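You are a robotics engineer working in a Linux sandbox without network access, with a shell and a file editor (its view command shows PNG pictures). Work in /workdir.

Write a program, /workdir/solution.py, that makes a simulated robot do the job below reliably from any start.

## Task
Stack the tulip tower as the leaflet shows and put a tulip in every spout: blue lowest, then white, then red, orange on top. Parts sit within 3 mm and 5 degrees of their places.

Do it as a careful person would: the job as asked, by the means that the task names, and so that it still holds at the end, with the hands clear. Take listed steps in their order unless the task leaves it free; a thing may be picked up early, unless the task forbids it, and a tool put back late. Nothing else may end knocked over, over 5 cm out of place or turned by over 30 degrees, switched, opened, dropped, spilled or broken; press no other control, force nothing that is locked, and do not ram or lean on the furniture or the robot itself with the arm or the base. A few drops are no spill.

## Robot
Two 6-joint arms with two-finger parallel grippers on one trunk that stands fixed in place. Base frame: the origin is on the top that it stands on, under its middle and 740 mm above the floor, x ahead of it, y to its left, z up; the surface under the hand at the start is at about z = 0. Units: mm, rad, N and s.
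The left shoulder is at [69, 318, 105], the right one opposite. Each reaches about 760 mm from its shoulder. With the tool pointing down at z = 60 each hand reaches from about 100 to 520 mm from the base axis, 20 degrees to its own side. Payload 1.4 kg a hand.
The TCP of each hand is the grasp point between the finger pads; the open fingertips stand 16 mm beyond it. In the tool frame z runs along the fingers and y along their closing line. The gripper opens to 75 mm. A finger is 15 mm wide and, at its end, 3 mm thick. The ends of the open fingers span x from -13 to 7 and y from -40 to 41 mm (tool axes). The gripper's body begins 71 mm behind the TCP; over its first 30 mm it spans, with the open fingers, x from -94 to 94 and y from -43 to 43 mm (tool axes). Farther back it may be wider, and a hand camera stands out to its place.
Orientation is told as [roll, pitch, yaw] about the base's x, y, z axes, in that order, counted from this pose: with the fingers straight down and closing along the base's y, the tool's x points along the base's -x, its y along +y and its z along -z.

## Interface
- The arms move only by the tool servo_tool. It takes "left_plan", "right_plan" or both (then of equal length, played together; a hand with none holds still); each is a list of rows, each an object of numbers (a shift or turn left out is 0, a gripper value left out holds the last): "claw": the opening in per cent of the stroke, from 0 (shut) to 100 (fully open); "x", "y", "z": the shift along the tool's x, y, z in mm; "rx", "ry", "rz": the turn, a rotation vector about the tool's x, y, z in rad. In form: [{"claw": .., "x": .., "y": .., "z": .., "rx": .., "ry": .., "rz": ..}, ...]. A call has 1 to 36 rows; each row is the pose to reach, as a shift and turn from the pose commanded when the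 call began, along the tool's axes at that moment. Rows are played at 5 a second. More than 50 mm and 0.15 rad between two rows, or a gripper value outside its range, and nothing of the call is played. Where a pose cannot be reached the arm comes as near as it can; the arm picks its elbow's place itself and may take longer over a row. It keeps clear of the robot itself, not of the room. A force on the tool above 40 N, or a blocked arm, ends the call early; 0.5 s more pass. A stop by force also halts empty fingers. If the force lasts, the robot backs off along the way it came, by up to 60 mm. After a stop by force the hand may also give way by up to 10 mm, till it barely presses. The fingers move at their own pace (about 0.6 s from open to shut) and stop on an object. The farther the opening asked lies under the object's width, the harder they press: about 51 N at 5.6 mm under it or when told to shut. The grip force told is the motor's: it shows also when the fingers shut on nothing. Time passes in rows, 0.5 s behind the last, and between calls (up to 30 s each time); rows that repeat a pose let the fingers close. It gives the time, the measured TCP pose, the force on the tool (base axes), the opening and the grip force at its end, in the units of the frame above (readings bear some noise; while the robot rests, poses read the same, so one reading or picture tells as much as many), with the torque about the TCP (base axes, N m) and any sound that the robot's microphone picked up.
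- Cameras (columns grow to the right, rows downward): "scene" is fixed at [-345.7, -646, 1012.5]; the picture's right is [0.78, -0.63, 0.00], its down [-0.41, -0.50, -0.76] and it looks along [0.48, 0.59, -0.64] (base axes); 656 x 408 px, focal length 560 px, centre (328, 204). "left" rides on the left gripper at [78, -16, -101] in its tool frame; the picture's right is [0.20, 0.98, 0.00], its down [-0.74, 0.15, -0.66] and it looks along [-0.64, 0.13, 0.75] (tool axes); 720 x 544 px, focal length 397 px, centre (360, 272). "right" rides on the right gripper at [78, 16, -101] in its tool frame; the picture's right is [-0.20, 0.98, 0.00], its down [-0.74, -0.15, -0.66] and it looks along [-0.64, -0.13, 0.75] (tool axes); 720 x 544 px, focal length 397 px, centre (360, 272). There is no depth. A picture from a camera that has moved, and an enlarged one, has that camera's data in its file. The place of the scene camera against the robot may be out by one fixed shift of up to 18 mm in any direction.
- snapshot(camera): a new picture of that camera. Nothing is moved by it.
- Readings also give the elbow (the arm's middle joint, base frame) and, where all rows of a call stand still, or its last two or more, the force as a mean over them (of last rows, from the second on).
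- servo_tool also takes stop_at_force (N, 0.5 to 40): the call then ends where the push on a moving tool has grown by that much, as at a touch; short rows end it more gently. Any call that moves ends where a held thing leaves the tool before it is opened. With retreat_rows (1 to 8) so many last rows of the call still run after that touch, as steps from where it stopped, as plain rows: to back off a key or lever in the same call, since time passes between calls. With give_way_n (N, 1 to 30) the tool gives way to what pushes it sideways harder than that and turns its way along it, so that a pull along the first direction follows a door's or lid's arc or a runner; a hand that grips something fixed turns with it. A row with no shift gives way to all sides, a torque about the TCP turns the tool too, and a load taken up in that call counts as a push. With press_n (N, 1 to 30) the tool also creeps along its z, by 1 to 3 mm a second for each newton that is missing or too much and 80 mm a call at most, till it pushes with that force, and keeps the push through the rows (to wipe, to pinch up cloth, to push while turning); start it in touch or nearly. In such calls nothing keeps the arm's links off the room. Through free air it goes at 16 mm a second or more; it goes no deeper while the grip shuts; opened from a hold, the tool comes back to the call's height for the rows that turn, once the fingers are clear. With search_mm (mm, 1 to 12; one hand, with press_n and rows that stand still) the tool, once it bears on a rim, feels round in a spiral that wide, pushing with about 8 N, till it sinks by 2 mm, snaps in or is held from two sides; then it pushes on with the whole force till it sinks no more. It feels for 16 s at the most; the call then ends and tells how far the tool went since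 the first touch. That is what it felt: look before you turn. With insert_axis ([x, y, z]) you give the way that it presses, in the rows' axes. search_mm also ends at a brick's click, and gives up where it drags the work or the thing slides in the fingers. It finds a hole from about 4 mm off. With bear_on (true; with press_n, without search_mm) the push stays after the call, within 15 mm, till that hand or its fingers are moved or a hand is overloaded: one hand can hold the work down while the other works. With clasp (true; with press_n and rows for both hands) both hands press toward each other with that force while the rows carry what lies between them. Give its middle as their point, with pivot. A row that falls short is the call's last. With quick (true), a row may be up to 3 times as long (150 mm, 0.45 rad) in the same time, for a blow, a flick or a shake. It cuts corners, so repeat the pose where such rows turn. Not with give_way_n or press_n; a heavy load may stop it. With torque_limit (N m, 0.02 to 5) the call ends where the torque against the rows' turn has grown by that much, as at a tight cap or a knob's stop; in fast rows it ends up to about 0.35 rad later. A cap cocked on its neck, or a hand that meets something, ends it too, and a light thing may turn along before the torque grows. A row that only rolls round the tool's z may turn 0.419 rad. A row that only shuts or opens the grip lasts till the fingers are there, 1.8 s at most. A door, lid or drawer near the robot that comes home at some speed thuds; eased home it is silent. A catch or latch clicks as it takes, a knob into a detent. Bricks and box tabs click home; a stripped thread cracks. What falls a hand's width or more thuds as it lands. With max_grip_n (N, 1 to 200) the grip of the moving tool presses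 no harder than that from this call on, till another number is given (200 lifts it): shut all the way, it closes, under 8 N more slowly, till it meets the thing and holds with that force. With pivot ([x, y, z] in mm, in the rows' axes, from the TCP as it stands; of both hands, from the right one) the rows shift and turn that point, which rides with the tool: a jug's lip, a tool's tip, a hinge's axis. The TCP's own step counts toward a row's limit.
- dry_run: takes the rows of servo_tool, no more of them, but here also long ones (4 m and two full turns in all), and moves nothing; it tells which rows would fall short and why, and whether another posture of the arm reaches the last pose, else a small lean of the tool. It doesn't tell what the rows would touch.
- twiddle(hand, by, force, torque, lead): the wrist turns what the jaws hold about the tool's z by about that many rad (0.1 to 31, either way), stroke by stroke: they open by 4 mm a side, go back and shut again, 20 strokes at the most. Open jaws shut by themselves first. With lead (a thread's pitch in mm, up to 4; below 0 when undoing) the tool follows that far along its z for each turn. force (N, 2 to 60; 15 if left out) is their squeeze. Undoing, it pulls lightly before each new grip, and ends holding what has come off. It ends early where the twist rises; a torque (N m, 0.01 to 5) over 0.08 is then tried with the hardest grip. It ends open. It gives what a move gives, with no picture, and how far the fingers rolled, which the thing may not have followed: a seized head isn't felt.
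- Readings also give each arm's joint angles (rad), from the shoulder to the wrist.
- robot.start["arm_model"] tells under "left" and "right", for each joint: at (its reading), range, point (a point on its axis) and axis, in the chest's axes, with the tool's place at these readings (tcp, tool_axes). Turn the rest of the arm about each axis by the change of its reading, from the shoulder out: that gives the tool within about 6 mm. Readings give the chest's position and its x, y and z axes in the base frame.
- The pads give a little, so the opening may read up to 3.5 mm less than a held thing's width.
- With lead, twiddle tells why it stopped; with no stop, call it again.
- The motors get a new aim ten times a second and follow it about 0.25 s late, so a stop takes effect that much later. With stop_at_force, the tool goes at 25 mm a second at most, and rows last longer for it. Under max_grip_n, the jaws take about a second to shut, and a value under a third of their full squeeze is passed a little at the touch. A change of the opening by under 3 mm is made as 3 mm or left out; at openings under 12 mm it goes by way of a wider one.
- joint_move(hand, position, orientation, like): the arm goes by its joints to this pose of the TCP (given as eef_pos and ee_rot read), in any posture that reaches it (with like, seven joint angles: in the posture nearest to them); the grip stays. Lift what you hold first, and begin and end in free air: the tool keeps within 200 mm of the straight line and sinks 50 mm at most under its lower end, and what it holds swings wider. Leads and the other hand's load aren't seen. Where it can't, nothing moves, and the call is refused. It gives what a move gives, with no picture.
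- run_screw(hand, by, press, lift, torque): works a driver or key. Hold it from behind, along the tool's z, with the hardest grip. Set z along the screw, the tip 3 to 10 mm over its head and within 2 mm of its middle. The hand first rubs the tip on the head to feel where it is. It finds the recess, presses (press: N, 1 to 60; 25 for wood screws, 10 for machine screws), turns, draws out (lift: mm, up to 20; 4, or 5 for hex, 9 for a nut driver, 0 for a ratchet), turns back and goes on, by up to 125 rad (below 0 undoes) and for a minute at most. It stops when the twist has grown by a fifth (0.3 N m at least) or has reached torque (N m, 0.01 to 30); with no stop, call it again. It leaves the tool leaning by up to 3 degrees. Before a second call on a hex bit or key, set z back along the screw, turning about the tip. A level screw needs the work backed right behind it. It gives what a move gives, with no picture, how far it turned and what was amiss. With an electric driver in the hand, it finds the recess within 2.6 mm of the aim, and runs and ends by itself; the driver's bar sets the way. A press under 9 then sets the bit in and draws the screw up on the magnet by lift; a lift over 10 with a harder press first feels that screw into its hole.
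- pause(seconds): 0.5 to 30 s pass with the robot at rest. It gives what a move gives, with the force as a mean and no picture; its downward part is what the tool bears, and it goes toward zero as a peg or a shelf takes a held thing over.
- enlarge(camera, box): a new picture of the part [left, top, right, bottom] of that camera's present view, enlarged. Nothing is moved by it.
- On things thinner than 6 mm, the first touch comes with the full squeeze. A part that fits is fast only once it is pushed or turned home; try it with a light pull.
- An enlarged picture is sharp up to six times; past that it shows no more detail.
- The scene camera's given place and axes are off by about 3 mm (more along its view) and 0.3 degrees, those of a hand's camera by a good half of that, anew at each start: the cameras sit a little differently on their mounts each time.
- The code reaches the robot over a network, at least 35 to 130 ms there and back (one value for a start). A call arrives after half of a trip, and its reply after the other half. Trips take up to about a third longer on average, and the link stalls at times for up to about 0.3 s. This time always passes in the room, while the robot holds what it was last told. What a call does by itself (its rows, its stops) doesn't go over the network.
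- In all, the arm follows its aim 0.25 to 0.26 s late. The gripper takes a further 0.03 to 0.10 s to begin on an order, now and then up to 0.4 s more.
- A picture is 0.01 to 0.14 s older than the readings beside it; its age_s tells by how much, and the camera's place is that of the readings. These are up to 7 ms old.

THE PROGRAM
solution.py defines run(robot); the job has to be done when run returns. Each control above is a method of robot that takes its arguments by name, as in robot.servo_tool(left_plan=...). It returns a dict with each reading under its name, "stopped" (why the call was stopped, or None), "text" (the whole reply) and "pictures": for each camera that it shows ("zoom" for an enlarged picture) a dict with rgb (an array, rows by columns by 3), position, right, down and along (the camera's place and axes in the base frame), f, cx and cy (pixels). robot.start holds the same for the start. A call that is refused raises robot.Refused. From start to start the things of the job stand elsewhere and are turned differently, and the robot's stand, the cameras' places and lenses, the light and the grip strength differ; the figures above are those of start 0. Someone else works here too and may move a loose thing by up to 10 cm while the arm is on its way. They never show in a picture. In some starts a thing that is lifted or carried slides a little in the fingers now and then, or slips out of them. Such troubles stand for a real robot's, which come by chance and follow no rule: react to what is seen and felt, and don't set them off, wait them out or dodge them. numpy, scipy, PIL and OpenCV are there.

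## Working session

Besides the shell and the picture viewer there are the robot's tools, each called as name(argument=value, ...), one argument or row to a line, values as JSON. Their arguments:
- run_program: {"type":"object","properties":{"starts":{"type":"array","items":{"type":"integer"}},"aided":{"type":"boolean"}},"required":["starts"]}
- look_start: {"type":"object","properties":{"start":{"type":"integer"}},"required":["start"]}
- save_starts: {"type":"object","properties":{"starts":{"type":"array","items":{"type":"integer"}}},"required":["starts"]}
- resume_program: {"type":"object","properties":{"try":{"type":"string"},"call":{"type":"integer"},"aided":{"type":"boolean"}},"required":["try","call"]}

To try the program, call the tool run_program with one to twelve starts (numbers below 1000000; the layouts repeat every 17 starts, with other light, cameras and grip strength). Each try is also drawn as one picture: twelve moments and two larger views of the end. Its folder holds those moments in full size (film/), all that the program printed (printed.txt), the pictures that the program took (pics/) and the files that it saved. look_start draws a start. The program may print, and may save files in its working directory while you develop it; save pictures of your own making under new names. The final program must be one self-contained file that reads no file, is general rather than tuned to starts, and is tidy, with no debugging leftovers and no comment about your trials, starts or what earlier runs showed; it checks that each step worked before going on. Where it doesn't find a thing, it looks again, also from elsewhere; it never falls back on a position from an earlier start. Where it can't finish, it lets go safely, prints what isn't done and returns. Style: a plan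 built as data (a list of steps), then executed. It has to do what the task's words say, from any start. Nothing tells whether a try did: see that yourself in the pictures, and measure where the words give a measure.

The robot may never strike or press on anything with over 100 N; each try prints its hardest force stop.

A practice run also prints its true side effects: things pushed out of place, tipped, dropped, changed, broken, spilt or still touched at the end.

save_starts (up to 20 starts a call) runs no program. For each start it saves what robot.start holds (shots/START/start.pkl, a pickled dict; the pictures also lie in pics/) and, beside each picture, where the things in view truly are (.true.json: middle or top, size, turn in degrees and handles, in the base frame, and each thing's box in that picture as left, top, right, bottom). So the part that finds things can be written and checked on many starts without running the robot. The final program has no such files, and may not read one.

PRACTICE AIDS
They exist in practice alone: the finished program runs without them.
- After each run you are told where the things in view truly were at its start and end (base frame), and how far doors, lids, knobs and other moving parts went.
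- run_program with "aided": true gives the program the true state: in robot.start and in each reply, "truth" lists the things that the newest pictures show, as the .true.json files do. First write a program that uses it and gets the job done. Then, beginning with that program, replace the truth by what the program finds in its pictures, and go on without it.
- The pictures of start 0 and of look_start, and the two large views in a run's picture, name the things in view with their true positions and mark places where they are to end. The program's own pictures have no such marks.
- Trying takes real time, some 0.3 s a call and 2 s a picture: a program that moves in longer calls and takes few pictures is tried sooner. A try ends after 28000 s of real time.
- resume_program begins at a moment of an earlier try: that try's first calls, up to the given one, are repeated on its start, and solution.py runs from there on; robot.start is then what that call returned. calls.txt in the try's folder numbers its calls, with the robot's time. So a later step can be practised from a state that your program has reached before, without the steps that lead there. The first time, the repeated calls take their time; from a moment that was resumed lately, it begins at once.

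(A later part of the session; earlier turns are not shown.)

```bash
cd /workdir/dev; cat p9b_handling.py p9c_plan.py
```

```text
# ---------------------------------------------------------------- taking and setting down

ABOVE, SQUARE = 6.0, 1.7 * DEG
# Each push: how far past its place a thing is sent, and how far short of it it may then seem.
CHINA_PUSHES, TULIP_PUSHES, TABLE_PUSHES = [(2.5, 1.8), (5, 1.8)], [(1.5, 1.8), (4, 5.5)], [(2, 3), (5, 12)]


def misfit(thing, where):
    """How far a thing's foot is from a place across the way out and along it, and the angle between their axes."""
    gap = thing.pose[:3, 3] - where.pose[:3, 3]
    return norm(np.cross(gap, where.up)), gap @ where.up, angle_between(thing.pose[:3, 2], where.pose[:3, 2])


def skew(part):
    """How far a part of the tower is turned out of square with the lowest one."""
    pose = inv(part.chain()[-1].pose) @ part.pose
    return (np.arctan2(pose[1, 0], pose[0, 0]) + np.pi / 4) % (np.pi / 2) - np.pi / 4


def tool_for(thing, where, turn, height):
    """The tool's pose that holds a thing at a height over a place."""
    return shifted(where.pose, where.up * height) @ turn @ inv(thing.local)


@contextlib.contextmanager
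def backing_off(arm, refuge, opening=None):
    """After trouble in a tight place the tool goes straight to the pose that refuge gives."""
    try:
        yield
    except Trouble:
        with contextlib.suppress(Trouble):
            arm.jaws(opening or arm.gap)
            arm.glide(refuge(), 5, free=False, least=0.1)
        raise


class Worker:
    """Takes things and sets them down, and checks each part of that by eye or by feel."""

    def __init__(self, bench):
        self.bench, self.planner = bench, Planner(bench)
        self.source = self.target = None
        self.colours, self.reread = [], False

    def look(self, arm, needed, watched=None, radius=95):
        """Measures things and all about them with a hand's camera, and with the other two if they watch a point.

        Gives the fit if the needed things show.
        """
        bench = self.bench
        views = [bench.picture(arm.lens)]
        if watched is not None:
            views += [bench.picture(lens, watched, radius) for lens in (bench.other(arm).lens, bench.scene)]
        rest = [thing for thing in bench.landmarks() if thing is not arm.load]
        held = arm.load and (arm.load in needed or not needed)
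        return bench.fit(views, [rest, [arm.load]] if held else [rest], needed)

    def watch(self, thing, give, where, avoid=(), insist=True):
        """Puts the idle arm out of the way of some postures, where it adds most to the view of a place."""
        bench, arm, kind = self.bench, give.arm, thing.kind
        links = arm.frames(give.postures[1])[0]
        company = arm_shapes(arm.side, links, kind.width) + [(thing.shape, links[6] @ inv(give.grip))]
        points = place(along(where.pose[:3, 3], where.up), [
            out * (0.7 * kind.width + 3) + EZ * (where.entry(kind) + z) for out in ring(8) for z in (-8, 8, 24, 40)])

        def merit(lens, solids):
            known = 0.05 * np.eye(3)
            for each in (lens, bench.scene, arm.lens.at(links[6] @ arm.camera.local)):
                sight = unit(points.mean(0) - each.eye)
                known += each.sees(points, solids).mean() * (np.eye(3) - np.outer(sight, sight))
            return -np.log(np.trace(np.linalg.inv(known))) / 2

        bench.station(bench.other(arm), merit, [points.mean(0)], [*avoid, *give.postures], company, insist)

    def take(self, thing, access):
        bench, arm, kind = self.bench, access.arm, thing.kind
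        where = Place(thing.parent, thing.local if thing.seat is None else thing.seat)
        arm.jaws(kind.opening)
        bench.move(arm, access.postures[2:])
        self.colours = []
        self.sight(arm, thing, where)
        start = arm.tool.pose
        with backing_off(arm, lambda: start, kind.opening):
            for share in (0,) if where.parent else (0.55, 0):
                arm.glide(thing.pose @ access.turn @ access.grip @ frame(share * access.back), 7)
                self.sight(arm, thing, where)
            goal = thing.pose @ access.turn @ access.grip
            arm.settle(goal, goal[:3, 3], 2.5)
            arm.jaws(0)
            if not -6.5 < arm.gap - kind.width < 4:
                raise Trouble(f"the grip on the {kind.name} is amiss")
        thing.local = thing.local @ access.turn
        bench.attach(thing, arm)
        self.source, lifted = where, shifted(arm.tool.pose, where.up * (where.entry(kind) + CLEAR))
        with backing_off(arm, lambda: lifted):
            arm.glide(lifted, 5, free=False, least=0.8)

    def sight(self, arm, thing, where):
        """Measures a thing that is to be taken; if it doesn't show, it or what it stands on is missing."""
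        bench, root, kind = self.bench, thing.chain()[-1], thing.kind
        fit = self.look(arm, [root])
        seen = bench.read_tulip(thing, fit.views[0]) if fit and kind.is_tulip and thing is not root else SOME_TULIP
        if not fit or not seen or (seen is not kind and fit.denies([thing])):
            gone = thing if fit else root
            bench.lose(gone, [where] * (gone is not root))
            raise Trouble(f"the {gone.kind.name} is not where it was")
        if kind.is_tulip:
            self.check_colour(thing, fit.views)
        elif thing is root and thing.local[2, 2] > 0.99:
            self.check_turn(thing, fit.views[0])

    def check_colour(self, tulip, views):
        """Renames a tulip if two views of this move show another colour and none its own, unless it was just reread."""
        self.colours += [self.bench.read_blossom(tulip, view) for view in views]
        for kind in TULIPS.values():
            if self.colours.count(kind) > 1 and tulip.kind not in self.colours and not self.reread:
                tulip.paint_as(kind)
                raise Trouble(f"the tulip shows as the {kind.name}")

    def check_turn(self, thing, view):
        """A square part also fits at a wrong turn, if poorly; so other turns are tried."""
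        others = [body for body in self.bench.bodies() if body is not thing]
        twins = [standing(thing.kind, thing.local @ spin(EZ * turn * DEG), 1.5, 10) for turn in (0, 30, 60)]
        scores = [Fit([(view.at(view.pose), [twin])], others, NEAR).score() for twin in twins]
        if max(scores) > scores[0] + 0.07:
            thing.local = twins[np.argmax(scores)].local
            raise Trouble(f"the {thing.kind.name} stands at another turn")

    def give(self, arm, where):
        bench, thing = self.bench, arm.load
        kind, entry = thing.kind, where.entry(thing.kind)
        self.target = where
        for _ in range(3):
            access, = self.planner.options(thing, where, arm)
            if access.cost == np.inf:
                raise Trouble(f"the {kind.name} can't be set down as it is held")
            bench.move(arm, access.postures[1:2])
            with contextlib.suppress(Trouble):
                self.watch(thing, access, where, insist=False)
            self.measure(arm, where)
            if norm(offset(inv(access.grip), thing.local, np.zeros(3)) * (1, 1, 1, 60, 60, 60)) < 5:
                break

        def raised():
            return shifted(arm.tool.pose, where.up * (entry + CLEAR - misfit(thing, where)[1]))

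        with backing_off(arm, raised):
            self.insert(arm, where, access.turn)
        if where.parent and where.up[2] < 0.9:
            with contextlib.suppress(Trouble):
                self.square_up(arm, where)
        arm.jaws(kind.opening)
        bench.put(thing, where)
        away = arm.tool.pose @ frame(access.back)
        with contextlib.suppress(Trouble), backing_off(arm, lambda: away):
            arm.glide(away, 7, least=0.5)
        self.confirm(thing, where, arm)

    def measure(self, arm, where):
        """How the held thing lies to a place. Over a seat, both have to show."""
        thing = arm.load
        fit = self.look(arm, [thing, where.parent] if where.parent else [], where.mouth(thing.kind))
        if where.parent and not fit:
            if not self.look(arm, [where.parent], where.mouth(thing.kind)):
                self.bench.lose(where.parent.chain()[-1])
                raise Trouble(f"the {where.parent.kind.name} is not where it was")
            thing.doubt = thing.doubt + 6 * thing.play
            raise Trouble(f"the {thing.kind.name} doesn't show in the hand")
        if where.parent and thing.kind.is_tulip:
            self.check_colour(thing, fit.views)
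        return misfit(thing, where)

    def line_up(self, arm, where, turn):
        """Brings the held thing just over a place, and in line with it if that is a seat."""
        thing = arm.load
        height = where.entry(thing.kind) + ABOVE
        arm.glide(tool_for(thing, where, turn, height), 5)
        for _ in range(4 if where.parent else 0):
            across, _, lean = self.measure(arm, where)
            if across > 1.0 or lean > 1.5 * DEG:
                arm.settle(tool_for(thing, where, turn, height), thing.pose[:3, 3], 0.8, where.up)
            if across < 2.0 and lean < 2.5 * DEG:
                break

    def insert(self, arm, where, turn):
        """Pushes the held thing home; if it meets the rim, it is lined up anew.

        A hand that presses down creeps outward, so china is drawn a little inward meanwhile.
        """
        thing = arm.load
        entry, pushes = where.entry(thing.kind), TULIP_PUSHES if thing.kind.is_tulip else CHINA_PUSHES
        inward = unit((arm.shoulder - where.pose[:3, 3]) * (1, 1, 0)) * (not thing.kind.is_tulip)
        for _ in range(4):
            self.line_up(arm, where, turn)
            if entry > 12:
                arm.glide(tool_for(thing, where, turn, entry - 12), 3, free=False)
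                if misfit(thing, where)[1] > entry - 5:
                    continue
            for push, short in pushes if where.parent else TABLE_PUSHES:
                arm.glide(shifted(tool_for(thing, where, turn, -push), inward), 3, free=False, least=0.5)
                across, height, _ = self.measure(arm, where)
                if height < short and (not where.parent or (height > -3.5 and across < 3.5)):
                    return
                if where.parent and not -3.5 < height < entry - 2.5:
                    break
        raise Trouble(f"the {thing.kind.name} doesn't go home")

    def square_up(self, arm, where):
        """A tulip that goes into a leaning spout may turn the tier in its seat. While still held, it turns it back."""
        tier, bore = where.parent, SPOUT_DEPTH / 2 * EZ
        for _ in range(3):
            if abs(skew(tier)) < SQUARE:
                break
            across, middle = unit(np.cross(EZ, where.up)), place(where.pose, bore)
            slack = (middle - place(arm.load.pose, bore)) @ across - 0.5 * np.sign(skew(tier))
            shift = np.clip(slack - skew(tier) * norm((middle - tier.centre)[:2]), -3, 3) * across
            arm.settle(shifted(arm.tool.pose, shift), middle, 0.6, where.up)
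            self.look(arm, [arm.load, tier], where.mouth(arm.load.kind))

    def confirm(self, thing, where, arm=None):
        """Checks that a thing is at a place, and that it sits well if that is a seat.

        It looks from where the arm is, if one is given, and then from elsewhere.
        """
        bench, shun = self.bench, []
        for viewer in (arm, None):
            bench.put(thing, where)
            if not viewer:
                viewer = bench.nearest_arm(thing.centre)
                bench.inspect(viewer, thing, shun)
            seen = self.look(viewer, [thing], where.mouth(thing.kind))
            shun.append(viewer.lens.eye)
            limits = (3.5, 3, 6.5 * DEG) if thing.kind.is_tulip else (2.5, 2, 3 * DEG)
            if seen and (not where.parent or np.all(np.abs(misfit(thing, where)) < limits)):
                thing.seat = where.seat if where.parent else None
                return
        if not seen:
            bench.lose(thing)
        raise Trouble(f"the {thing.kind.name} {'sits askew' if seen else 'is not where it was left'}")

    def notice_slips(self):
        """Tells by the jaws whether a load is gone, or has slid down to a narrower part of it."""
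        for arm in self.bench.arms:
            thing = arm.load
            if thing and arm.gap < 2:
                near = [where for where in (self.source, self.target) if where and where.parent
                        and norm(where.mouth(thing.kind) - thing.pose[:3, 3]) < 70]
                print(f"The {thing.kind.name} has slipped from the hand.")
                self.bench.lose(thing, near)
            elif thing and arm.gap < arm.hold - 4:
                thing.local = inv(arm.tool.pose) @ shifted(thing.pose, -25 * EZ)
                self.bench.attach(thing, arm)
                thing.doubt = turned(spread((5, 5, 12), 5), inv(arm.tool.pose))
                self.look(arm, [thing], thing.centre)

    def find_missing(self):
        """Seeks what is missing: in the seats where it might be, on the table near its last place, and everywhere."""
        bench = self.bench
        while bench.clues:
            thing, point, places = bench.clues.pop()
            for where in places:
                if thing not in bench.things:
                    with contextlib.suppress(Trouble):
                        self.confirm(thing, where)
                    bench.clues = [clue for clue in bench.clues if clue[0] is not thing]
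            for spots in (spots_near(point), SPOTS, SPOTS):
                if thing not in bench.things:
                    bench.search(spots)


# ---------------------------------------------------------------- the plan

@dataclass
class Step:
    """Fill all seats of one sort on a base with things of a kind."""
    kind: Kind
    base: Kind
    seat: str

    def __str__(self):
        return f"{self.kind.name} in every {self.seat} of the {self.base.name}"


STACKING = [Step(LARGE, PLINTH, "top"),
            Step(MEDIUM, LARGE, "top"),
            Step(SMALL, MEDIUM, "top"),
            Step(SPIRE, SMALL, "top")]
PLAN = STACKING + [Step(TULIPS[BLUE], LARGE, "spout"),
                   Step(TULIPS[WHITE], MEDIUM, "spout"),
                   Step(TULIPS[RED], SMALL, "spout"),
                   Step(TULIPS[ORANGE], SPIRE, "spout")]
PATIENCE, ROUNDS, CRAMPED = 10, 3, 9.0


class Job(Worker):
    """Carries out the steps of the plan, and takes up again what goes wrong."""

    def placed(self, step):
        return [thing for thing in self.bench.all(step.kind)
                if thing.seat is not None and thing.parent.kind is step.base]

    def done(self, step):
        return len(self.placed(step)) == len(step.base.seats[step.seat])

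    def making_room(self):
        """The move that takes a part out of the way early if the growing tower would bar it, or None."""
        plinth, seat, foreseen = self.bench.all(PLINTH)[0], np.eye(4), {}
        for step in STACKING:
            seat = seat @ step.base.seats[step.seat][0]
            for thing in self.bench.all(step.kind):
                if not self.done(step):
                    later = Planner(self.bench, foreseen)
                    now, then = (min(access.cost for access in planner.options(thing))
                                 for planner in (self.planner, later))
                    if then > max(CRAMPED, now + 3):
                        with contextlib.suppress(Trouble):
                            return self.planner.detour([thing], [Place(plinth, seat)], later)
                    foreseen[thing] = plinth.pose @ seat

    def next_move(self, step):
        bench = self.bench
        if not bench.all(step.base) or not bench.all(PLINTH):
            bench.search(SPOTS)
            raise Trouble("the tower is missing")
        base = bench.all(step.base)[0]
        places = self.planner.free_places(base, step.seat)
        for arm in bench.arms:
            if arm.load and arm.load.kind is step.kind:
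                return self.planner.choose([arm.load], places, arm)
            if arm.load:
                return self.planner.shelve(arm)
        things = [thing for thing in bench.all(step.kind)
                  if thing not in self.placed(step) and len(bench.group(thing)) == 1]
        if not things:
            for holder in bench.all(HOLDER) * step.kind.is_tulip:
                bench.read_holder(holder)
                self.reread = True
            bench.search(SPOTS)
            raise Trouble(f"no {step.kind.name} is to be found")
        askew = [thing for thing in things if thing.parent is base]
        return self.making_room() or self.planner.choose(askew or things, places)

    def carry(self, thing, take, give, where):
        arm = give.arm
        try:
            if not arm.load:
                self.watch(thing, give, where, take.postures)
                self.take(thing, take)
            self.give(arm, where)
            self.reread = False
            for each in self.bench.arms:
                each.sore.clear()
        except Trouble:
            self.notice_slips()
            arm.sore.append((give if arm.load or take.postures is None else take).postures[0])
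            raise

    def persist(self, action, finished):
        """Repeats an action till it has finished its work, or has had too much trouble. Tells whether it has."""
        troubles = 0
        while not finished() and troubles < PATIENCE:
            try:
                self.notice_slips()
                action()
            except Trouble as trouble:
                print(f"Trying again, as {trouble}.")
                troubles += 1
        return finished()

    def survey(self):
        return self.persist(self.bench.survey, lambda: self.bench.surveyed)

    def fulfil(self, step):
        def advance():
            self.find_missing()
            self.carry(*self.next_move(step))

        return self.persist(advance, lambda: self.done(step))

    def audit(self):
        """Looks at the whole tower, and more closely at each of its parts that doesn't show plainly."""
        bench = self.bench
        for plinth in bench.all(PLINTH):
            parts, fit = [thing for thing in bench.group(plinth) if thing.seat is not None], None
            points = np.array([thing.centre for thing in [plinth] + parts])
            with contextlib.suppress(Trouble):
                for arm in bench.arms:
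                    bench.station(arm, lambda lens, solids: lens.sees(points, solids, 40).mean()
                                  + bench.scene.sees(points, solids, 40).mean(), [points.mean(0)])
                fit = self.look(bench.arms[0], [plinth], points.mean(0), 200)
            for thing in parts:
                if thing in bench.things and not (fit and fit.shows([thing])):
                    with contextlib.suppress(Trouble):
                        self.confirm(thing, Place(thing.parent, thing.seat))

    def let_go(self):
        """Sets down what the hands still hold, and takes them clear of the tower."""
        bench = self.bench
        for arm in bench.arms:
            self.persist(lambda: arm.load and self.carry(*self.planner.shelve(arm)), lambda: not arm.load)
        for arm, plinth in itertools.product(bench.arms, bench.all(PLINTH)):
            with contextlib.suppress(Trouble):
                bench.station(arm, lambda lens, _: min(norm((lens.eye - plinth.centre)[:2]), 400) / 400)


def run(robot):
    job = Job(Bench(robot))
    if job.survey():
        for _ in range(ROUNDS):
            if not all(job.fulfil(step) for step in PLAN):
                break
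            job.audit()
            if all(job.done(step) for step in PLAN):
                break
    job.let_go()
    undone = [step for step in PLAN if not job.done(step)]
    print("\n".join(f"Not done: {step}." for step in undone) or "The tower is stacked, with a tulip in every spout.")
```

```bash
cd /workdir/dev; cat p8_bench.py; cat ed.py
```

```text
# ---------------------------------------------------------------- the bench: what is known of it, and looking at it

SPOTS = np.array([(x, y, 0.0) for x in range(60, 670, 15) for y in range(-600, 760, 15)])
CHINA = [PLINTH, LARGE, MEDIUM, SMALL, SPIRE]
LEAFLET_ZONE = Shape()
LEAFLET_ZONE.hull([(x, y, z) for x, z in ((400, 0), (540, 275), (800, 275), (800, 0)) for y in (-700, 800)], BLACK)
LEAFLET_ZONE.done()
BLOSSOM_POINTS = np.concatenate([ring(8) * radius + EZ * z for radius in (3, 7) for z in (93, 99, 105)])
STEM_POINTS = EZ * np.arange(28, 80, 2)[:, None]
FINE, NEAR = Search((), (4, 3, 2, 1.5)), Search((1,), (8, 6, 4, 3, 2, 1.5))
WIDER = [Search((1, 0.4, 0.15), (12, 9, 7, 5, 4, 3, 2, 1.5), 4),
         Search((2, 0.8, 0.3), (16, 12, 9, 7, 5, 4, 3, 2, 1.5), 16)]


def spots_near(point):
    return SPOTS[norm(SPOTS - point * (1, 1, 0)) < 170]


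class Bench:
    """The robot, the things whose places it knows, and the groups of things that it misses, by their kinds."""

    def __init__(self, robot):
        self.robot, self.rng = robot, np.random.default_rng(0)
        self.arms = [Arm(robot, name) for name in SIDES]
        self.postures = {arm: np.concatenate([airy_postures(arm, self.rng) for _ in range(6)]) for arm in self.arms}
        picture = robot.start["pictures"]["scene"]
        self.scene = Lens("scene", picture, Body(camera_pose(picture), pivot=np.zeros(3)))
        self.things, self.missing, self.clues, self.surveyed = [], {}, [], False

    def other(self, arm):
        return self.arms[1 - self.arms.index(arm)]

    def nearest_arm(self, point):
        return min(self.arms, key=lambda arm: norm(point - arm.shoulder))

    def all(self, *kinds):
        return [thing for thing in self.things if thing.kind in kinds]

    def group(self, thing):
        """A thing with all that sits on it."""
        return [thing] + [other for other in self.things if thing in other.chain()[1:]]

    def landmarks(self):
        """The things to fit pictures by. Tulips that are only surmised serve while the holders are still full."""
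        unfit = (LEAFLET, SOME_TULIP) if self.surveyed else (LEAFLET,)
        return [thing for thing in self.things if thing.kind not in unfit]

    def attach(self, thing, arm):
        """A thing goes over into a hand."""
        thing.local, thing.parent, thing.seat = inv(arm.tool.pose) @ thing.pose, arm.tool, None
        thing.pivot, arm.load, arm.hold = place(inv(thing.local), 3 * EZ), thing, arm.gap
        thing.doubt = thing.play = spread((1.5, 1, 1.5), (1.5, 2.5, 1.5) if thing.kind.is_tulip else (0.7, 2, 0.7))

    def forget(self, thing):
        """Takes a thing out of its hand, and with all on it out of what is known or missed."""
        group = next((group for group in self.missing.values() if group[0] is thing), self.group(thing))
        self.things = [other for other in self.things if other not in group]
        self.missing = {kind: others for kind, others in self.missing.items() if thing not in others}
        for arm in self.arms:
            arm.load = None if arm.load is thing else arm.load
        return group

    def put(self, thing, where):
        """Notes that a thing is about at a place; that it sits well there remains to be seen."""
        self.things = self.forget(thing) + self.things
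        if where.parent:
            thing.become(seated(thing.kind, where.parent, where.seat))
            thing.seat, thing.doubt = None, spread(2, 3)
        else:
            thing.become(standing(thing.kind, where.seat, 4, 5))

    def lose(self, thing, places=()):
        """Notes that a thing is missing, with all that sits on it, and at which places it might be."""
        self.clues.append((thing, thing.centre, places))
        group = self.forget(thing)
        thing.become(standing(thing.kind))
        self.missing[whole(group)] = group

    def fixtures(self):
        stands = [arm.errors[STAND] for arm in self.arms]
        return [(MAST, step_pose(np.mean(stands, 0)))] + [
            (PEDESTAL, step_pose(stand) @ frame(arm.shoulder)) for arm, stand in zip(self.arms, stands)]

    def bodies(self):
        """All that can hide something."""
        fixed = [Body(pose, shape=shape) for shape, pose in self.fixtures()]
        return self.things + fixed + [body for arm in self.arms for body in arm.bodies()]

    def scenery(self, but=()):
        """All that stands in the arms' way."""
        unknown = [] if self.all(LEAFLET) else [(LEAFLET_ZONE, np.eye(4))]
        return self.fixtures() + unknown + [(thing.shape, thing.pose) for thing in self.things if thing not in but]

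    def space(self, arm, avoid=(), alone=False):
        """The room of an arm, in which the other one is also avoided at some postures, or not at all."""
        other, load = self.other(arm), arm.load and (arm.load.shape, arm.load.local)
        shapes = [shape for links in other.frames(np.array([other.angles, *avoid])) for shape in other.shapes(links)]
        return Space(arm, self.scenery([arm.load]), arm.gap, load, [] if alone else shapes)

    def move(self, arm, goals, insist=True):
        """Takes an arm to the first of some postures to which there is a clear way; the other may have to make way."""
        space = self.space(arm)
        for goal in goals:
            if travel(goal, arm.angles) < 1:
                return
            for corners in space.routes(arm.angles, goal, self.rng):
                path = space.pace(corners)
                if arm.allows(path):
                    return arm.drive(path)
        if not insist:
            raise Trouble(f"no clear way for the {arm.name} arm")
        space, other = self.space(arm, alone=True), self.other(arm)
        corners = next((corners for goal in goals for corners in space.routes(arm.angles, goal, self.rng)), goals)
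        way = np.concatenate([np.linspace(*pair, 5) for pair in zip(corners, np.roll(corners, -1, 0))])
        self.station(other, lambda lens, _: other.side * lens.eye[1] / 3000, avoid=way, insist=False)
        self.move(arm, goals, False)

    def station(self, arm, merit, targets=(), avoid=(), company=None, insist=True):
        """Takes an arm to a clear posture of high merit that faces one of the targets, if there are any.

        The merit is a function of its lens there and of the solids that would then be about, with company in
        place of the other arm if given.
        """
        space, postures = self.space(arm, avoid), self.rng.permutation(self.postures[arm])[:20000]
        options = [facing(arm, postures, target, 450 // len(targets)) for target in targets]
        options = np.concatenate(options + [postures[:40 if options else 300]])
        options = np.r_[[arm.angles], self.rng.permutation(options)]
        room = np.minimum(space.clearance(options) - ROOM, space.height(options) - CRUISE) - arm.spare
        options = options[room >= min(5, room.max())][:200]
        rest = self.scenery() + (company or self.other(arm).shapes())
        merits = [merit(arm.lens.at(links[6] @ arm.camera.local), Solids(rest + arm.shapes(links)))
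                  for links in arm.frames(options)]
        away = travel(options, arm.angles)
        self.move(arm, options[np.argsort(away / 6000 + 0.03 * (away > 1) - merits)[:4]], insist)

    def picture(self, lens, centre=None, radius=None):
        """A new picture, enlarged to a ball if one is given."""
        zoom = 1 if centre is None else min(lens.size[1] / 2 / (radius * lens.scale(centre)), 6)
        if zoom < 1.3:
            picture = self.robot.snapshot(camera=lens.name)["pictures"][lens.name]
        else:
            half = lens.size / 2 / zoom
            middle = np.clip(lens.project(centre), half, lens.size - half)
            box = np.rint([middle - half, middle + half]).astype(int).ravel().tolist()
            picture = self.robot.enlarge(camera=lens.name, box=box)["pictures"]["zoom"]
        if lens is not self.scene:
            return View(lens.name, picture, lens.camera)
        return View(lens.name, picture, Body(np.eye(4), spread(2, 0.03), pivot=np.zeros(3), parent=lens.camera))

    def fit(self, views, groups, needed=(), wider=WIDER):
        """Fits groups of things to views, without the views that don't agree.

        Gives the fit if the needed things show, each with what sits on it.
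        """
        for thing in {link for group in groups for body in group for link in body.chain() if isinstance(link, Thing)}:
            thing.loosen()
        fit = Fit([(view, group) for view in views for group in groups], self.bodies(), NEAR)
        for afresh in filter(None, (fit.slots, [arm.load for arm in self.arms if arm.load in fit.slots])):
            fit.improve(FINE, afresh)
        wanted = [self.group(thing) for thing in needed]

        def agrees(view, dissent):
            if any(fit.denies(group, view) for group in wanted):
                return False
            return not fit.denies(view=view) and fit.dissent(view) <= dissent

        for search in wider:
            if not (wanted and all(map(fit.shows, wanted)) and all(agrees(view, 0.15) for view in views)):
                fit.improve(search)
        sound = [view for view in views
                 if agrees(view, 0.6 if any(fit.shows(group, view) for group in wanted) else 0.3)]
        if sound == views and all(map(fit.shows, wanted or [None])):
            for arm in self.arms:
                if arm.tool in fit.slots:
                    arm.learn()
            return fit
        fit.restore(fit.before)
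        return self.fit(sound, groups, needed) if 0 < len(sound) < len(views) else None

    def orient(self, arm):
        """Finds where a hand truly is from the known things in its view. Gives that view, or None if none showed."""
        view = self.picture(arm.lens)
        return view if self.fit([view], [self.landmarks()], (), WIDER * (1 if self.surveyed else 2)) else None

    def inspect(self, arm, thing, shun):
        """Looks at a thing from nearby and above, but not from the places to shun, to which this one is added."""
        points = np.r_[BLOSSOM_POINTS, STEM_POINTS] if thing.kind.is_tulip else thing.shape.vertices[::3]
        points = place(thing.pose, points)

        def merit(lens, solids):
            seen = lens.sees(points, solids, 20 if thing.kind.is_tulip else 2 * thing.shape.reach).mean()
            again = max((np.exp(-norm(lens.eye - eye) / 120) for eye in shun), default=0)
            return seen * (1 + unit(lens.eye - thing.centre)[2]) * lens.scale(thing.centre) ** 0.3 - 1.2 * again

        self.station(arm, merit, [points.mean(0)])
        shun.append(arm.lens.eye)
        return self.orient(arm)

    def identify(self, lens, wide, kinds, spots, fallen, barren):
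        """What fits best at the likeliest spots of a wide view: the share of edges that show, its kind, pose and view.

        Spots where nothing fits are added to the barren ones, which are passed over.
        """
        results, model = [(0, None, None, None)], kinds[len(kinds) // 2]
        size = max(kind.shape.reach for kind in kinds) + 45
        for spot in leads(wide, model, spots, self.bodies())[:len(barren) + 3]:
            if results[-1][0] < SURE and all(norm(spot - other) > 40 for other in barren):
                centre = spot + model.shape.middle * EZ
                view = wide if model.shape is LEAFLET.shape else self.picture(lens, centre, size)
                share, kind, pose = recognise(view, kinds, spot, self.bodies(), fallen)
                results.append((share, kind, pose, view))
                if 0.15 < share < SURE:
                    middle = place(pose, kind.shape.middle) * (1, 1, 0)
                    results.append((*recognise(view, kinds, middle, self.bodies(), fallen), view))
                if max(share, results[-1][0]) < SEEN:
                    barren.append(spot)
        return max(results, key=lambda result: result[0])

    def scan(self, lens, wide, spots, fallen):
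        """Seeks the missing things at spots in a wide view. Gives each thing found, with the view that shows it."""
        found = []
        for telltales in dict.fromkeys(kind.telltales for kind in self.missing):
            barren = []
            while kinds := [kind for kind in self.missing if kind.telltales == telltales]:
                share, kind, pose, view = self.identify(lens, wide, kinds, spots, fallen, barren)
                if share < SEEN:
                    break
                group = self.missing.pop(kind)
                group[0].local = pose
                group[0].doubt = table_doubt(group[0], 4, 2)
                self.things += group
                found.append((view, group[0]))
        return found

    def search(self, spots, lenses=None):
        """Seeks the missing things with all or some lenses in turn, each time where least has been seen."""
        samples = self.rng.permutation(spots)[:300] + 35 * EZ
        unseen, found = np.ones(len(samples)), []

        def merit(lens, solids):
            return lens.sees(samples, solids, 60) @ unseen / unseen.sum()

        for lens in lenses or [self.scene] + [arm.lens for arm in self.arms]:
            if not self.missing:
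                break
            if lens is self.scene:
                for arm in self.arms:
                    self.station(arm, lambda _, solids: 3 * merit(self.scene, solids))
                view = self.picture(lens)
            else:
                arm = next(arm for arm in self.arms if arm.lens is lens)
                self.station(arm, merit, self.rng.choice(samples, 4, p=unseen / unseen.sum()))
                view = self.orient(arm) or self.picture(lens)
            unseen[lens.sees(samples, solids_of(self.bodies()), 60)] *= 0.05
            found += self.scan(lens, view, spots, True)
        return found

    def read_blossom(self, tulip, view):
        """The kind whose colour a view shows in the place of a tulip's blossom; SOME_TULIP if that isn't plain."""
        points, paints = place(tulip.pose, BLOSSOM_POINTS), np.array([*TULIPS, BLACK])
        votes = view.paint_at(paints[:, None], view.project(points[view.sees(points, solids_of(self.bodies()), 20)]))
        votes = votes[:-1, (votes[-1] < 0.5) | (votes[:-1].max(0) > 0.5)]
        shares = votes.sum(1) / max(votes.shape[1], 1)
        plain = votes.shape[1] > 24 and shares.max() > max(0.4, 3 * np.sort(shares)[-2])
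        return TULIPS[paints[shares.argmax()]] if plain else SOME_TULIP

    def read_tulip(self, tulip, view):
        """The same if its stem shows too, and None if nothing is there."""
        stem, kind = place(tulip.pose, STEM_POINTS), self.read_blossom(tulip, view)
        stem = stem[view.sees(stem, solids_of(self.bodies()), 9)]
        across = np.arange(-2, 3)[:, None, None] * unit(np.cross(tulip.pose[:3, 2], tulip.centre - view.eye))
        green = view.paint_at(GREEN, view.project(stem + across)).max(0)
        green = green[(green > 0.5) | (view.paint_at(BLACK, view.project(stem)) < 0.5)]
        if len(green) > 9 and green.mean() < 0.15 and kind in (SOME_TULIP, TULIPS[WHITE]):
            return None
        return kind if len(green) > 9 and green.mean() > 0.6 else SOME_TULIP

    def read_holder(self, holder):
        """Finds out which tulip stands in which of a holder's holes. Views from two places have to agree on each."""
        arm = self.nearest_arm(holder.centre)
        unread, shun = {seated(SOME_TULIP, holder, seat): {} for seat in HOLDER.seats["hole"]}, [arm.lens.eye]
        self.things = [thing for thing in self.things if thing.parent is not holder] + list(unread)
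        for look in itertools.takewhile(lambda _: unread, range(8)):
            view = self.inspect(arm, list(unread)[look % len(unread)] if look else holder, shun)
            views = [view, self.picture(self.scene, holder.centre + 45 * EZ, 130)] if view else []
            fit = views and self.fit(views, [self.landmarks()], [holder])
            for view, tulip in itertools.product(fit.views if fit else [], list(unread)):
                kind = self.read_tulip(tulip, view) if tulip in unread else SOME_TULIP
                if kind is not SOME_TULIP:
                    tulip.paint_as(kind or SOME_TULIP)
                    if norm(view.eye - unread[tulip].setdefault(kind, view.eye)) > 40:
                        del unread[tulip]
                        if kind is None:
                            self.things.remove(tulip)

    def take_stock(self):
        """Finds what is still missing and reads the holders. One that seems short of tulips is sought afresh."""
        def short(holder):
            return sum(thing.kind in TULIPS.values() for thing in self.group(holder)) < len(HOLES) - 1

        for again in (True, True, False):
            self.search(SPOTS, ([arm.lens for arm in self.arms] + [self.scene]) * 3)
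            for holder in filter(short, self.all(HOLDER)):
                self.read_holder(holder)
                if again and short(holder):
                    self.forget(holder)
                    group = full_holder()
                    self.missing[whole(group)] = group
                    self.search(spots_near(holder.centre))

    def level_scene(self, found):
        """Corrects the scene camera's height and tilt by the sizes of things that stand on the table."""
        self.scene.camera.doubt = spread((0.1, 0.1, 10), (0.3, 0.3, 0.01))
        for _, thing in found:
            thing.doubt = table_doubt(thing, 20, 3)
        sightings = [(view, self.group(thing)) for view, thing in found]
        Fit(sightings, self.bodies(), Search((), (4, 3, 2, 2, 1.5, 1.5)))
        self.scene.camera.doubt = None
        for _, thing in found:
            thing.doubt = table_doubt(thing, 2, 1)

    def survey(self):
        """Finds all things, and learns the true places of the scene camera and of the hands."""
        groups = [[standing(LEAFLET)], full_holder(), full_holder()] + [[standing(kind)] for kind in CHINA]
        self.things, self.missing = [], {whole(group): group for group in groups}
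        found = self.scan(self.scene, self.picture(self.scene), SPOTS, False)
        for arm in self.arms:
            arm.take_command()
            start = arm.tool.pose
            out = unit((start[:3, 3] - arm.shoulder) * [1, 1, 0])
            for shift, tilt, step in ((70 * EZ, 0.25, 12), (170 * EZ - 40 * out, 0.75, 25)) * int(start[2, 3] < 170):
                arm.glide(nudged(start, np.r_[shift, np.cross(out, EZ) * tilt], start[:3, 3]), step, least=0.3)
        self.level_scene(found + self.search(SPOTS, [self.scene] * 2))
        for arm in self.arms:
            shun, china = [], sorted(self.all(*CHINA), key=lambda thing: abs(norm(thing.centre - arm.shoulder) - 380))
            views = (self.inspect(arm, thing, shun) for thing in (china * 6)[:6])
            if len(list(itertools.islice(filter(None, views), 3))) < 2:
                raise Trouble(f"the {arm.name} hand's camera shows too little to tell where the hand is")
        self.take_stock()
        self.surveyed = True
def sub(f,a,b):
    s=open(f).read(); assert s.count(a)==1,(f,a[:60],s.count(a)); open(f,'w').write(s.replace(a,b))
def cut(f,a,b,new=''):
    """replace from the start of a up to (not including) b"""
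    s=open(f).read(); assert s.count(a)==1,(f,a[:60],s.count(a)); i=s.index(a); j=len(s) if b is None else s.index(b,i+1); open(f,'w').write(s[:i]+new+s[j:])
```

```bash
cd /workdir/dev; cat p3_parts.py p6_arm.py
```

```text
# ---------------------------------------------------------------- the things of the job; origins are at their feet

SPOUT_LEAN, DROOP = 35 * DEG, 3.7 * DEG
SPOUT = [(-36, 4, WHITE), (-32, 7.2, WHITE), (-8.9, 7.2, BLUE), (-5.4, 7.2, WHITE), (0, 8.7, WHITE)]
SPOUT_CIRCLES = [(-8.9, 7.2), (-5.4, 7.2), (0, 8.7), (0, 6.2)]


def spout_frames(width):
    """The mouths of a tier's spouts, z pointing out of them."""
    mouth = frame((width / np.sqrt(2) + 21.1, 0, 45.9), rot(EY * SPOUT_LEAN))
    return [quarter @ spin(EZ * np.pi / 4) @ mouth for quarter in QUARTERS]


def tier_shape(width, foot, hollow):
    shape = Shape()
    shape.foot(foot, 9)
    shape.block(width, 9, 50.8, PAINTED, 0.3)
    shape.decorate(width, 0.809 * width, 13.6, 45.3)
    shape.rim(width + 0.5, hollow, 50.8, 58, BLUE, 0.2)
    for mouth in spout_frames(width):
        shape.lathe(mouth, SPOUT, SPOUT_CIRCLES)
        shape.string(place(mouth, -29 * EZ), place(mouth, -5 * EZ), 9)
    for quarter in QUARTERS:
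        shape.string(place(quarter, (width / 2 - 11, width / 2 - 11, 12)),
                     place(quarter, (width / 2 - 11, width / 2 - 11, 48)), 14)
    return shape.done()


def plinth_shape():
    shape = Shape(3.0)
    shape.block(114.3, 0, 13, WHITE, 0.5)
    shape.block(105.9, 13, 15.5, BLUE, 0.2)
    shape.block(90, 15.5, 51.8, PAINTED, 0.5)
    shape.decorate(90, 73, 20.1, 47.5)
    shape.rim(79.2, 45.4, 51.8, 60, WHITE, 0.4)
    return shape.done()


def spire_shape():
    shape = Shape(1.2)
    shape.foot(25.8, 7.6)
    shape.block(33.3, 7.6, 29.8, PAINTED, 0.4)
    shape.decorate(33.3, 26.8, 10.3, 27.5)
    neck = [(29.8, 13.6, BLUE), (36.3, 7.25, WHITE), (61.1, 7.25, BLUE), (64.8, 7.25, WHITE), (70, 8.6, WHITE)]
    shape.lathe(np.eye(4), neck, [row[:2] for row in neck] + [(70, 6)])
    shape.string(40 * EZ, 64 * EZ, 9)
    shape.string(17 * EZ, 17 * EZ, 22)
    return shape.done()


TULIP_HEAD = [(83, 3.5), (84.5, 7.5), (87, 9.5), (91, 11.2), (96, 12), (101, 11.9), (107, 11)]
TULIP_MIDDLE, TULIP_TOP = 98, 115
HOLES = [np.array([x, y, 8.5]) for x in (-23, 23) for y in (-69, -23, 23, 69)]
HOLE_DEPTH = 23.5


def tulip_shape(paint):
    shape = Shape(1.5)
    shape.lathe(np.eye(4), [(0, 1.4, GREEN), (1.6, 2.7, GREEN), (83, 2.7, GREEN)], [(0, 1.2)])
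    shape.lathe(np.eye(4), [(*row, paint) for row in TULIP_HEAD])
    shape.lathe(np.eye(4), [(107, 11, BLACK), (TULIP_TOP, 9.5, BLACK)], outlined=False)
    shape.string(3 * EZ, 80 * EZ, 3.5, 7)
    shape.string(94 * EZ, 105 * EZ, 12)
    return shape.done()


def holder_shape():
    shape = Shape(1.5)
    shape.box((-42.4, -88.3, 0), (42.4, 88.3, 32), BEECH, bevel=0.3)
    for hole in HOLES:
        shape.circle(frame(hole + HOLE_DEPTH * EZ), 3.6)
    return shape.done()


def leaflet_shape():
    shape = Shape(8.0)
    shape.box((0, -202, 0), (1.5, 202, 305), WHITE, spin(EY * 0.52), 0)
    shape.box((2, -202, 0), (150, 202, 1.5), OTHER, bevel=None)
    return shape.done()


def resting_poses(shape, balance):
    """The poses in which a shape can lie on the table, tipped about its y; balance is the height of its weight."""
    outline = shape.vertices[:, [0, 2]]
    hull, poses = ConvexHull(outline), []
    for (x, z, depth), ends in zip(hull.equations, hull.simplices):
        first, second = (outline[ends] - (0, balance)) @ (z, -x)
        if first * second < 0 and x > -1e-6 and abs(first - second) > 15:
            turn = spin(EY * np.arctan2(x, -z))
            poses.append(shifted(turn, -place(turn, shape.middle) * (1, 1, 0) - depth * EZ))
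    return sorted(poses, key=lambda pose: -pose[2, 2])


def grip_pose(tilt, x, z, short=0.0):
    """The tool's pose in a thing's frame: leaning by tilt degrees, and stopping short of the point x, 0, z."""
    return frame((x, 0, z), rot(-tilt * DEG * EY) @ TOOL_DOWN) @ frame(-short * EZ)


@dataclass(eq=False)
class Kind:
    """What a thing looks like, how it can lie, how to take it, and the seats that it offers to others.

    Grips are pairs of a tool pose and its cost; width is what they hold; entry is how deep it goes into a seat.
    """
    name: str
    shape: Shape
    telltales: tuple
    turns: int = 4
    rests: list = field(default_factory=lambda: [np.eye(4)])
    width: float = 0.0
    grips: list = ()
    entry: float = 0.0
    seats: dict = field(default_factory=dict)
    weight: float = 0.1

    @property
    def is_tulip(self):
        return self.turns > 4

    @property
    def opening(self):
        return min(self.width + (15 if self.is_tulip else 20), OPEN_GAP)


def tier_kind(name, width, foot, hollow, weight):
    shape = tier_shape(width, foot, hollow)
    seats = {"top": [frame(50.2 * EZ)], "spout": [mouth @ frame(-SPOUT_DEPTH * EZ) for mouth in spout_frames(width)]}
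    grips = [(grip_pose(*row), min(((row[0] - 25) / 22) ** 2, 9)) for row in TIER_GRIPS]
    return Kind(name, shape, (BLUE, WHITE), 4, resting_poses(shape, 31), width, grips, 7.2, seats, weight)


def tulip_kind(name, paint):
    shape = tulip_shape(paint)
    grips = [(grip_pose(tilt, 0, TULIP_MIDDLE, short), ((tilt - 15) / 35) ** 2 + abs(short) / 7)
             for short, tilts in TULIP_GRIPS.items() for tilt in tilts]
    return Kind(name, shape, (paint, GREEN), 72, resting_poses(shape, 82)[:1], 23, grips, SPOUT_DEPTH)


TOOL_DOWN = np.diag([-1.0, 1, -1])
TIER_GRIPS = [(-50, -1, 67), (-45, -4, 66), (-38, -6, 64), (-30, -6, 61), (-20, -6, 59), (-10, -4, 56), (0, -3, 53),
              (10, -3, 50), (20, -2, 47), (30, -1, 46), (40, 0, 47), (50, 0, 50), (60, 2, 53), (70, 6, 54)]
TULIP_GRIPS = {0: range(-20, 121, 10), 9: range(40, 121, 10), -15: range(30, 81, 10), -28: range(35, 71, 5),
               -40: range(45, 71, 5)}
OPEN_GAP = 75.0
SPOUT_DEPTH = 30.0
PLINTH = Kind("plinth", plinth_shape(), (BLUE, WHITE), seats={"top": [frame(51.2 * EZ)]})
LARGE = tier_kind("large tier", 58, 44, 40.8, 1.9)
MEDIUM = tier_kind("medium tier", 50, 39.3, 33.5, 1.45)
SMALL = tier_kind("small tier", 42, 32, 27, 1.05)
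SPIRE = Kind("spire", spire_shape(), (BLUE, WHITE), 4, resting_poses(spire_shape(), 24), 33.3,
             [(grip_pose(tilt, 0, 25, 7), ((tilt - 25) / 30) ** 2) for tilt in range(0, 100, 8)], 7.2,
             {"spout": [frame((70 - SPOUT_DEPTH) * EZ)]}, 0.3)
TULIPS = {paint: tulip_kind(name + " tulip", paint) for paint, name in
          ((BLUE, "blue"), (WHITE, "white"), (RED, "red"), (ORANGE, "orange"), (YELLOW, "yellow"))}
SOME_TULIP = tulip_kind("tulip", BLOSSOM)
HOLDER = Kind("holder", holder_shape(), (RED, YELLOW, BEECH), 2, seats={"hole": [frame(hole) for hole in HOLES]})
LEAFLET = Kind("leaflet", leaflet_shape(), (WHITE, WHITE), 1)


# ---------------------------------------------------------------- an arm: where it truly is, and how to move it

class Trouble(Exception):
    """Something is not as the step expects it."""


USUAL_ANGLES = np.array([0, 0.3, -0.3, 0.7, 0, 0])
SAFE_ANGLES = np.array([(-2, -2, -1.15, -2, -1.35, -3), (2, 2, 2, 2, 1.35, 3)])
FRICTION_LEAD = np.array([6, 13, 14, 14, 12, 10]) / 1000
JERK = 0.002
STIFFNESS = np.array([80, 80, 80, 13, 10, 10]) * 1000.0
GRIP_FORCE = 45
SURPRISE = 25
JOINT_SETS = np.array(list(itertools.product((0, 1), repeat=6)))[1:]
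ERROR_SIZES = np.r_[[3 * DEG] * 6, [0.008] * 6, [0.006] * 6, [0.0015] * 6,
                    13, 13, 5, [0.3 * DEG] * 3, [2.5] * 3, [0.2 * DEG] * 3, [1.2] * 3, [0.25 * DEG] * 3]
OFFSETS, GAINS, BOWS, BACKLASH, STAND, WRIST_FIT, LOCAL = (slice(k, k + 6) for k in range(0, 42, 6))


def step_pose(step):
    return frame(step[..., :3], rot(step[..., 3:]))


def pose_step(pose):
    return np.concatenate([pose[..., :3, 3], rotvec(pose[..., :3, :3])], -1)


class Arm:
    """One arm. It learns the errors of its readings from its camera and leads its joints past their friction.

    Motor angles are those that are read and commanded; angles and poses are the true ones.
    """

    def __init__(self, robot, name):
        self.robot, self.name, self.side = robot, name, SIDES[name]
        self.shoulder = SHOULDER * [1, self.side, 1]
        ranges = np.array(robot.start["arm_model"][name]["range"])[JOINTS]
        self.limits = np.sort((ranges.T - JOINT_ZERO) * joint_signs(self.side), 0)
        self.errors, self.doubt = np.zeros(len(ERROR_SIZES)), np.diag(ERROR_SIZES ** 2)
        self.errors[BACKLASH] = -0.0012
        self.way, self.sag, self.slack = np.zeros(6), np.zeros(6), FRICTION_LEAD.copy()
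        self.tool = Body(self.told_pose(robot.start), pivot=np.zeros(3), play=spread(1.2, 0.25))
        self.camera = Body(inv(self.tool.local) @ camera_pose(robot.start["pictures"][name]), parent=self.tool)
        self.lens = Lens(name, robot.start["pictures"][name], self.camera)
        self.motors = self.aim = link_angles(self.side, self.tool.local)[0]
        self.load, self.hold, self.sore = None, 0.0, []
        self.read(robot.start)

    def told_pose(self, reply):
        turn = Rotation.from_euler("xyz", reply[self.name + "_ee_rot"]).as_matrix()
        return frame(reply[self.name + "_eef_pos"], turn @ TOOL_DOWN)

    def bend(self, motors, way, errors):
        out = motors - USUAL_ANGLES
        return errors[..., OFFSETS] + (errors[..., GAINS] + errors[..., BOWS] * out) * out + errors[..., BACKLASH] * way

    def motors_for(self, angles, way=0):
        return angles - self.bend(angles - self.errors[OFFSETS], way, self.errors)

    def frames(self, angles, errors=None):
        errors = self.errors if errors is None else errors
        frames = step_pose(errors[..., STAND])[..., None, :, :] @ link_frames(self.side, angles)
        frames[:, 6] = frames[:, 6] @ step_pose(errors[..., WRIST_FIT] + errors[..., LOCAL])
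        return frames

    def solve(self, poses, margin=0.0):
        """The angles for tool poses; NaN where they are out of reach or within margin of a joint's stop."""
        hand = step_pose(self.errors[WRIST_FIT] + self.errors[LOCAL])
        angles = link_angles(self.side, inv(step_pose(self.errors[STAND])) @ poses @ inv(hand))
        angles[~(self.leeway(angles) > margin)] = np.nan
        return angles

    def leeway(self, angles):
        """How far the nearest stop is; the arm's dead points count as stops."""
        motors = self.motors_for(angles)
        low, high = np.maximum(self.limits[0], SAFE_ANGLES[0]), np.minimum(self.limits[1], SAFE_ANGLES[1])
        pitch = np.cumsum(motors[..., 1:4], -1)
        out = (LINK_STEPS[1, 0] + UPPER_ARM * np.sin(pitch[..., 0]) + FOREARM[0] * np.cos(pitch[..., 1])
               + FOREARM[2] * np.sin(pitch[..., 1]) + WRIST * np.cos(pitch[..., 2]))
        return np.minimum(np.minimum(motors - low, high - motors).min(-1) - 0.02, (out - 40) / 200)

    def read(self, reply):
        motors = link_angles(self.side, self.told_pose(reply))[0]
        keep = np.ones(len(ERROR_SIZES))
        keep[LOCAL] = np.exp(-norm(motors - self.motors) / 0.3)
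        self.errors = self.errors * keep
        self.doubt = self.doubt * np.outer(keep, keep) + np.diag((1 - keep ** 2) * ERROR_SIZES ** 2)
        self.doubt[LOCAL, LOCAL] += spread(0.3, 0.05)
        self.motors, self.gap = motors, reply[self.name + "_finger_gap"]
        self.predict()

    def predict(self):
        tries = self.errors + np.r_[[0 * ERROR_SIZES], np.diag(ERROR_SIZES) * 1e-3]
        angles = self.motors + self.bend(self.motors, self.way, tries)
        frames = self.frames(angles, tries)
        self.angles, self.links, tools = angles[0], frames[0], frames[:, 6]
        steps = np.c_[tools[1:, :3, 3] - tools[0, :3, 3], rotvec(tools[1:, :3, :3] @ tools[0, :3, :3].T)]
        self.effects = steps.T / (ERROR_SIZES * 1e-3)
        self.tool.local, self.tool.doubt = tools[0], self.effects @ self.doubt @ self.effects.T

    def learn(self):
        """Takes over what a fit has found out about the tool's pose; a surprise puts the earlier lessons in doubt."""
        found, change = self.tool.local, offset(self.links[6], self.tool.local, self.links[6, :3, 3])
        if change @ np.linalg.solve(self.effects @ self.doubt @ self.effects.T, change) > SURPRISE:
            self.doubt = self.doubt + np.diag((0.15 * ERROR_SIZES) ** 2)
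        expected = self.effects @ self.doubt @ self.effects.T
        gain = self.doubt @ self.effects.T @ np.linalg.inv(expected)
        self.doubt = self.doubt - gain @ (expected - self.tool.doubt) @ gain.T
        for _ in range(2):
            self.errors = self.errors + gain @ offset(self.links[6], found, self.links[6, :3, 3])
            self.predict()

    def shapes(self, links=None):
        links = self.links if links is None else links
        return arm_shapes(self.side, links, self.gap)

    def bodies(self):
        back = inv(self.links[6])
        return [Body(back @ pose, shape=shape, parent=self.tool) for shape, pose in self.shapes()]

    @property
    def spare(self):
        """The extra room that the doubt about its place calls for."""
        return min(2 * np.sqrt(np.linalg.eigvalsh(self.tool.doubt[:3, :3])[-1]), 25)

    def take_command(self):
        """Makes the commanded pose known, by a joint move to where the hand is."""
        pose = link_frames(self.side, self.motors)[0, 6]
        self.aim, self.way, self.sag = self.motors, np.zeros(6), np.zeros(6)
        like = np.insert(self.motors * joint_signs(self.side) + JOINT_ZERO, 2, 0)
        turn = Rotation.from_matrix(pose[:3, :3] @ TOOL_DOWN).as_euler("xyz")
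        with contextlib.suppress(self.robot.Refused):
            self.robot.joint_move(hand=self.name, position=pose[:3, 3].tolist(), orientation=turn.tolist(),
                                  like=like.tolist())
        self.read(self.robot.pause(seconds=0.5))

    def rows(self, aims):
        """The rows of a call for commanded motor angles; their turns go on counting past half a turn."""
        poses = link_frames(self.side, np.r_[[self.aim], aims])[:, 6]
        steps = pose_step(inv(poses[0]) @ poses[1:])
        for before, turn in zip(steps[:, 3:], steps[1:, 3:]):
            turn[:] = min(turn, turn - 2 * np.pi * unit(turn), key=lambda option: norm(option - before))
        return [dict(zip(("x", "y", "z", "rx", "ry", "rz"), row)) for row in steps.tolist()]

    def allows(self, path):
        """Whether the robot's own controller would let the arm go along a path."""
        aims = self.motors_for(path[np.unique(np.linspace(0, len(path) - 1, 30).astype(int))])
        try:
            verdict = self.robot.dry_run(**{self.name + "_plan": self.rows(aims)})
        except self.robot.Refused:
            return False
        return self.name + " hand would fall short" not in verdict

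    def play(self, aims, opening=None, **options):
        """Plays rows of commanded motor angles, with more put between those that lie too far apart."""
        ends = np.r_[[self.aim], aims]
        poses = link_frames(self.side, ends)[:, 6]
        steps = pose_step(inv(poses[:-1]) @ poses[1:])
        counts = np.maximum(norm(steps[:, :3]) / 46, norm(steps[:, 3:]) / 0.135).astype(int) + 2
        aims = np.concatenate([np.linspace(*pair)[1:] for pair in zip(ends, ends[1:], counts)])
        while len(aims):
            rows = self.rows(aims[:36])
            rows = list(itertools.takewhile(lambda row: norm([row["rx"], row["ry"], row["rz"]]) < 2.4, rows))
            if opening is not None:
                rows = [dict(row, claw=float(np.clip(opening / OPEN_GAP * 100, 0, 100))) for row in rows]
            try:
                reply = self.robot.servo_tool(**{self.name + "_plan": rows}, **options)
            except self.robot.Refused as refusal:
                self.take_command()
                raise Trouble(f"the {self.name} arm refused: {refusal}") from None
            self.aim, aims = aims[len(rows) - 1], aims[len(rows):]
            self.read(reply)
            if reply["stopped"] or "out of reach" in reply["text"] or abs(self.motors - self.aim).max() > 0.08:
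                self.take_command()
                raise Trouble(f"the {self.name} arm stopped: {reply['stopped'] or 'it fell short'}")

    def jaws(self, opening):
        if abs(opening - self.gap) > 3:
            self.play(np.array([self.aim] * 2), opening, max_grip_n=GRIP_FORCE)

    def burden(self, path):
        """How far the load's weight holds each motor back, for rows of angles."""
        if not self.load:
            return 0
        tries = path[:, None] + 1e-3 * np.eye(7, 6)
        centre = np.r_[place(self.load.local, self.load.shape.middle), 1]
        heights = (self.frames(tries.reshape(-1, 6))[:, 6, 2] @ centre).reshape(-1, 7)
        return (heights[:, :6] - heights[:, 6:]) / 1e-3 * self.load.kind.weight / STIFFNESS

    def drive(self, path, opening=None, extra=0.0, free=True):
        """Goes through rows of angles with each moving motor ahead by its friction, and ends without that lead."""
        path = np.where(abs(path - self.angles).max(0) > 0.0015, path, self.angles)
        motors, ways, reached, way = [], [], self.angles, np.zeros(6)
        for angles in path:
            going = abs(angles - reached) > 0.001
            way, reached = np.where(going, np.sign(angles - reached), way), np.where(going, angles, reached)
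            self.way = np.where(going, way, self.way)
            motors.append(self.motors_for(reached, self.way))
            ways.append(way)
        aims = [self.motors + 0.6 * ways[0] * self.slack] + list(motors + np.array(ways) * (self.slack + extra))
        far = abs(motors[-1] - self.motors).max() > 0.15
        aims = np.array(aims + aims[-1:] * 2 + motors[-1:])
        self.play(aims + self.sag + self.burden(aims), opening)
        if free:
            short = np.clip(motors[-1] - self.motors, -0.015, 0.015) + way * extra
            self.sag = self.sag + (0.35 if far else 0.15) * short
            self.slack = np.clip(self.slack + 0.1 * short * way, 0.4 * FRICTION_LEAD, 2 * FRICTION_LEAD)

    def settle(self, pose, point, tolerance, axis=np.zeros(3)):
        """Trims the tool toward a pose with the few joints that help most, as the joints move by jerks.

        What counts is the error at a point, and less so along an axis if one is given.
        """
        weights = np.zeros((6, 6))
        weights[:3] = (np.eye(3) - 0.6 * np.outer(axis, axis)) @ self.tool.lever(point[None])[0]
        weights[3:, 3:] = 40 * np.eye(3)
        owed = np.zeros(6)
        for _ in range(8):
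            error = weights @ offset(self.tool.pose, pose, self.tool.anchor)
            if norm(error) < tolerance:
                break
            effects = weights @ self.effects[:, OFFSETS] * JOINT_SETS[:, None]
            changes = np.linalg.pinv(effects) @ error
            left = norm(error - (effects @ changes[..., None])[..., 0]) ** 2
            costs = left + np.sum((JERK * effects) ** 2, (1, 2)) + np.sum((15 * changes) ** 2, 1)
            change, before = changes[costs.argmin()], self.angles
            self.drive((before + change)[None], extra=np.maximum(owed * np.sign(change), 0))
            owed = np.where(abs(self.angles - before) < 0.5 * abs(change), owed + 0.002 * np.sign(change), 0)
        return norm(weights @ offset(self.tool.pose, pose, self.tool.anchor))

    def line(self, start, end, step):
        change = offset(start, end, start[:3, 3])
        count = int(max(norm(change[:3]), 250 * norm(change[3:])) / step) + 1
        return self.solve(np.array([blend(start, end, (k + 1) / count) for k in range(count)]))

    def glide(self, pose, step=5.0, free=True, least=1.0):
        """Moves the tool straight to a pose, or a least share of the way, step mm a row; free if it touches nothing."""
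        path = self.line(self.tool.pose, pose, step)
        within = np.cumprod(~np.isnan(path[:, 0])).astype(bool)
        if within.mean() < least:
            raise Trouble(f"the {self.name} arm can't reach")
        self.drive(path[within], free=free)
```

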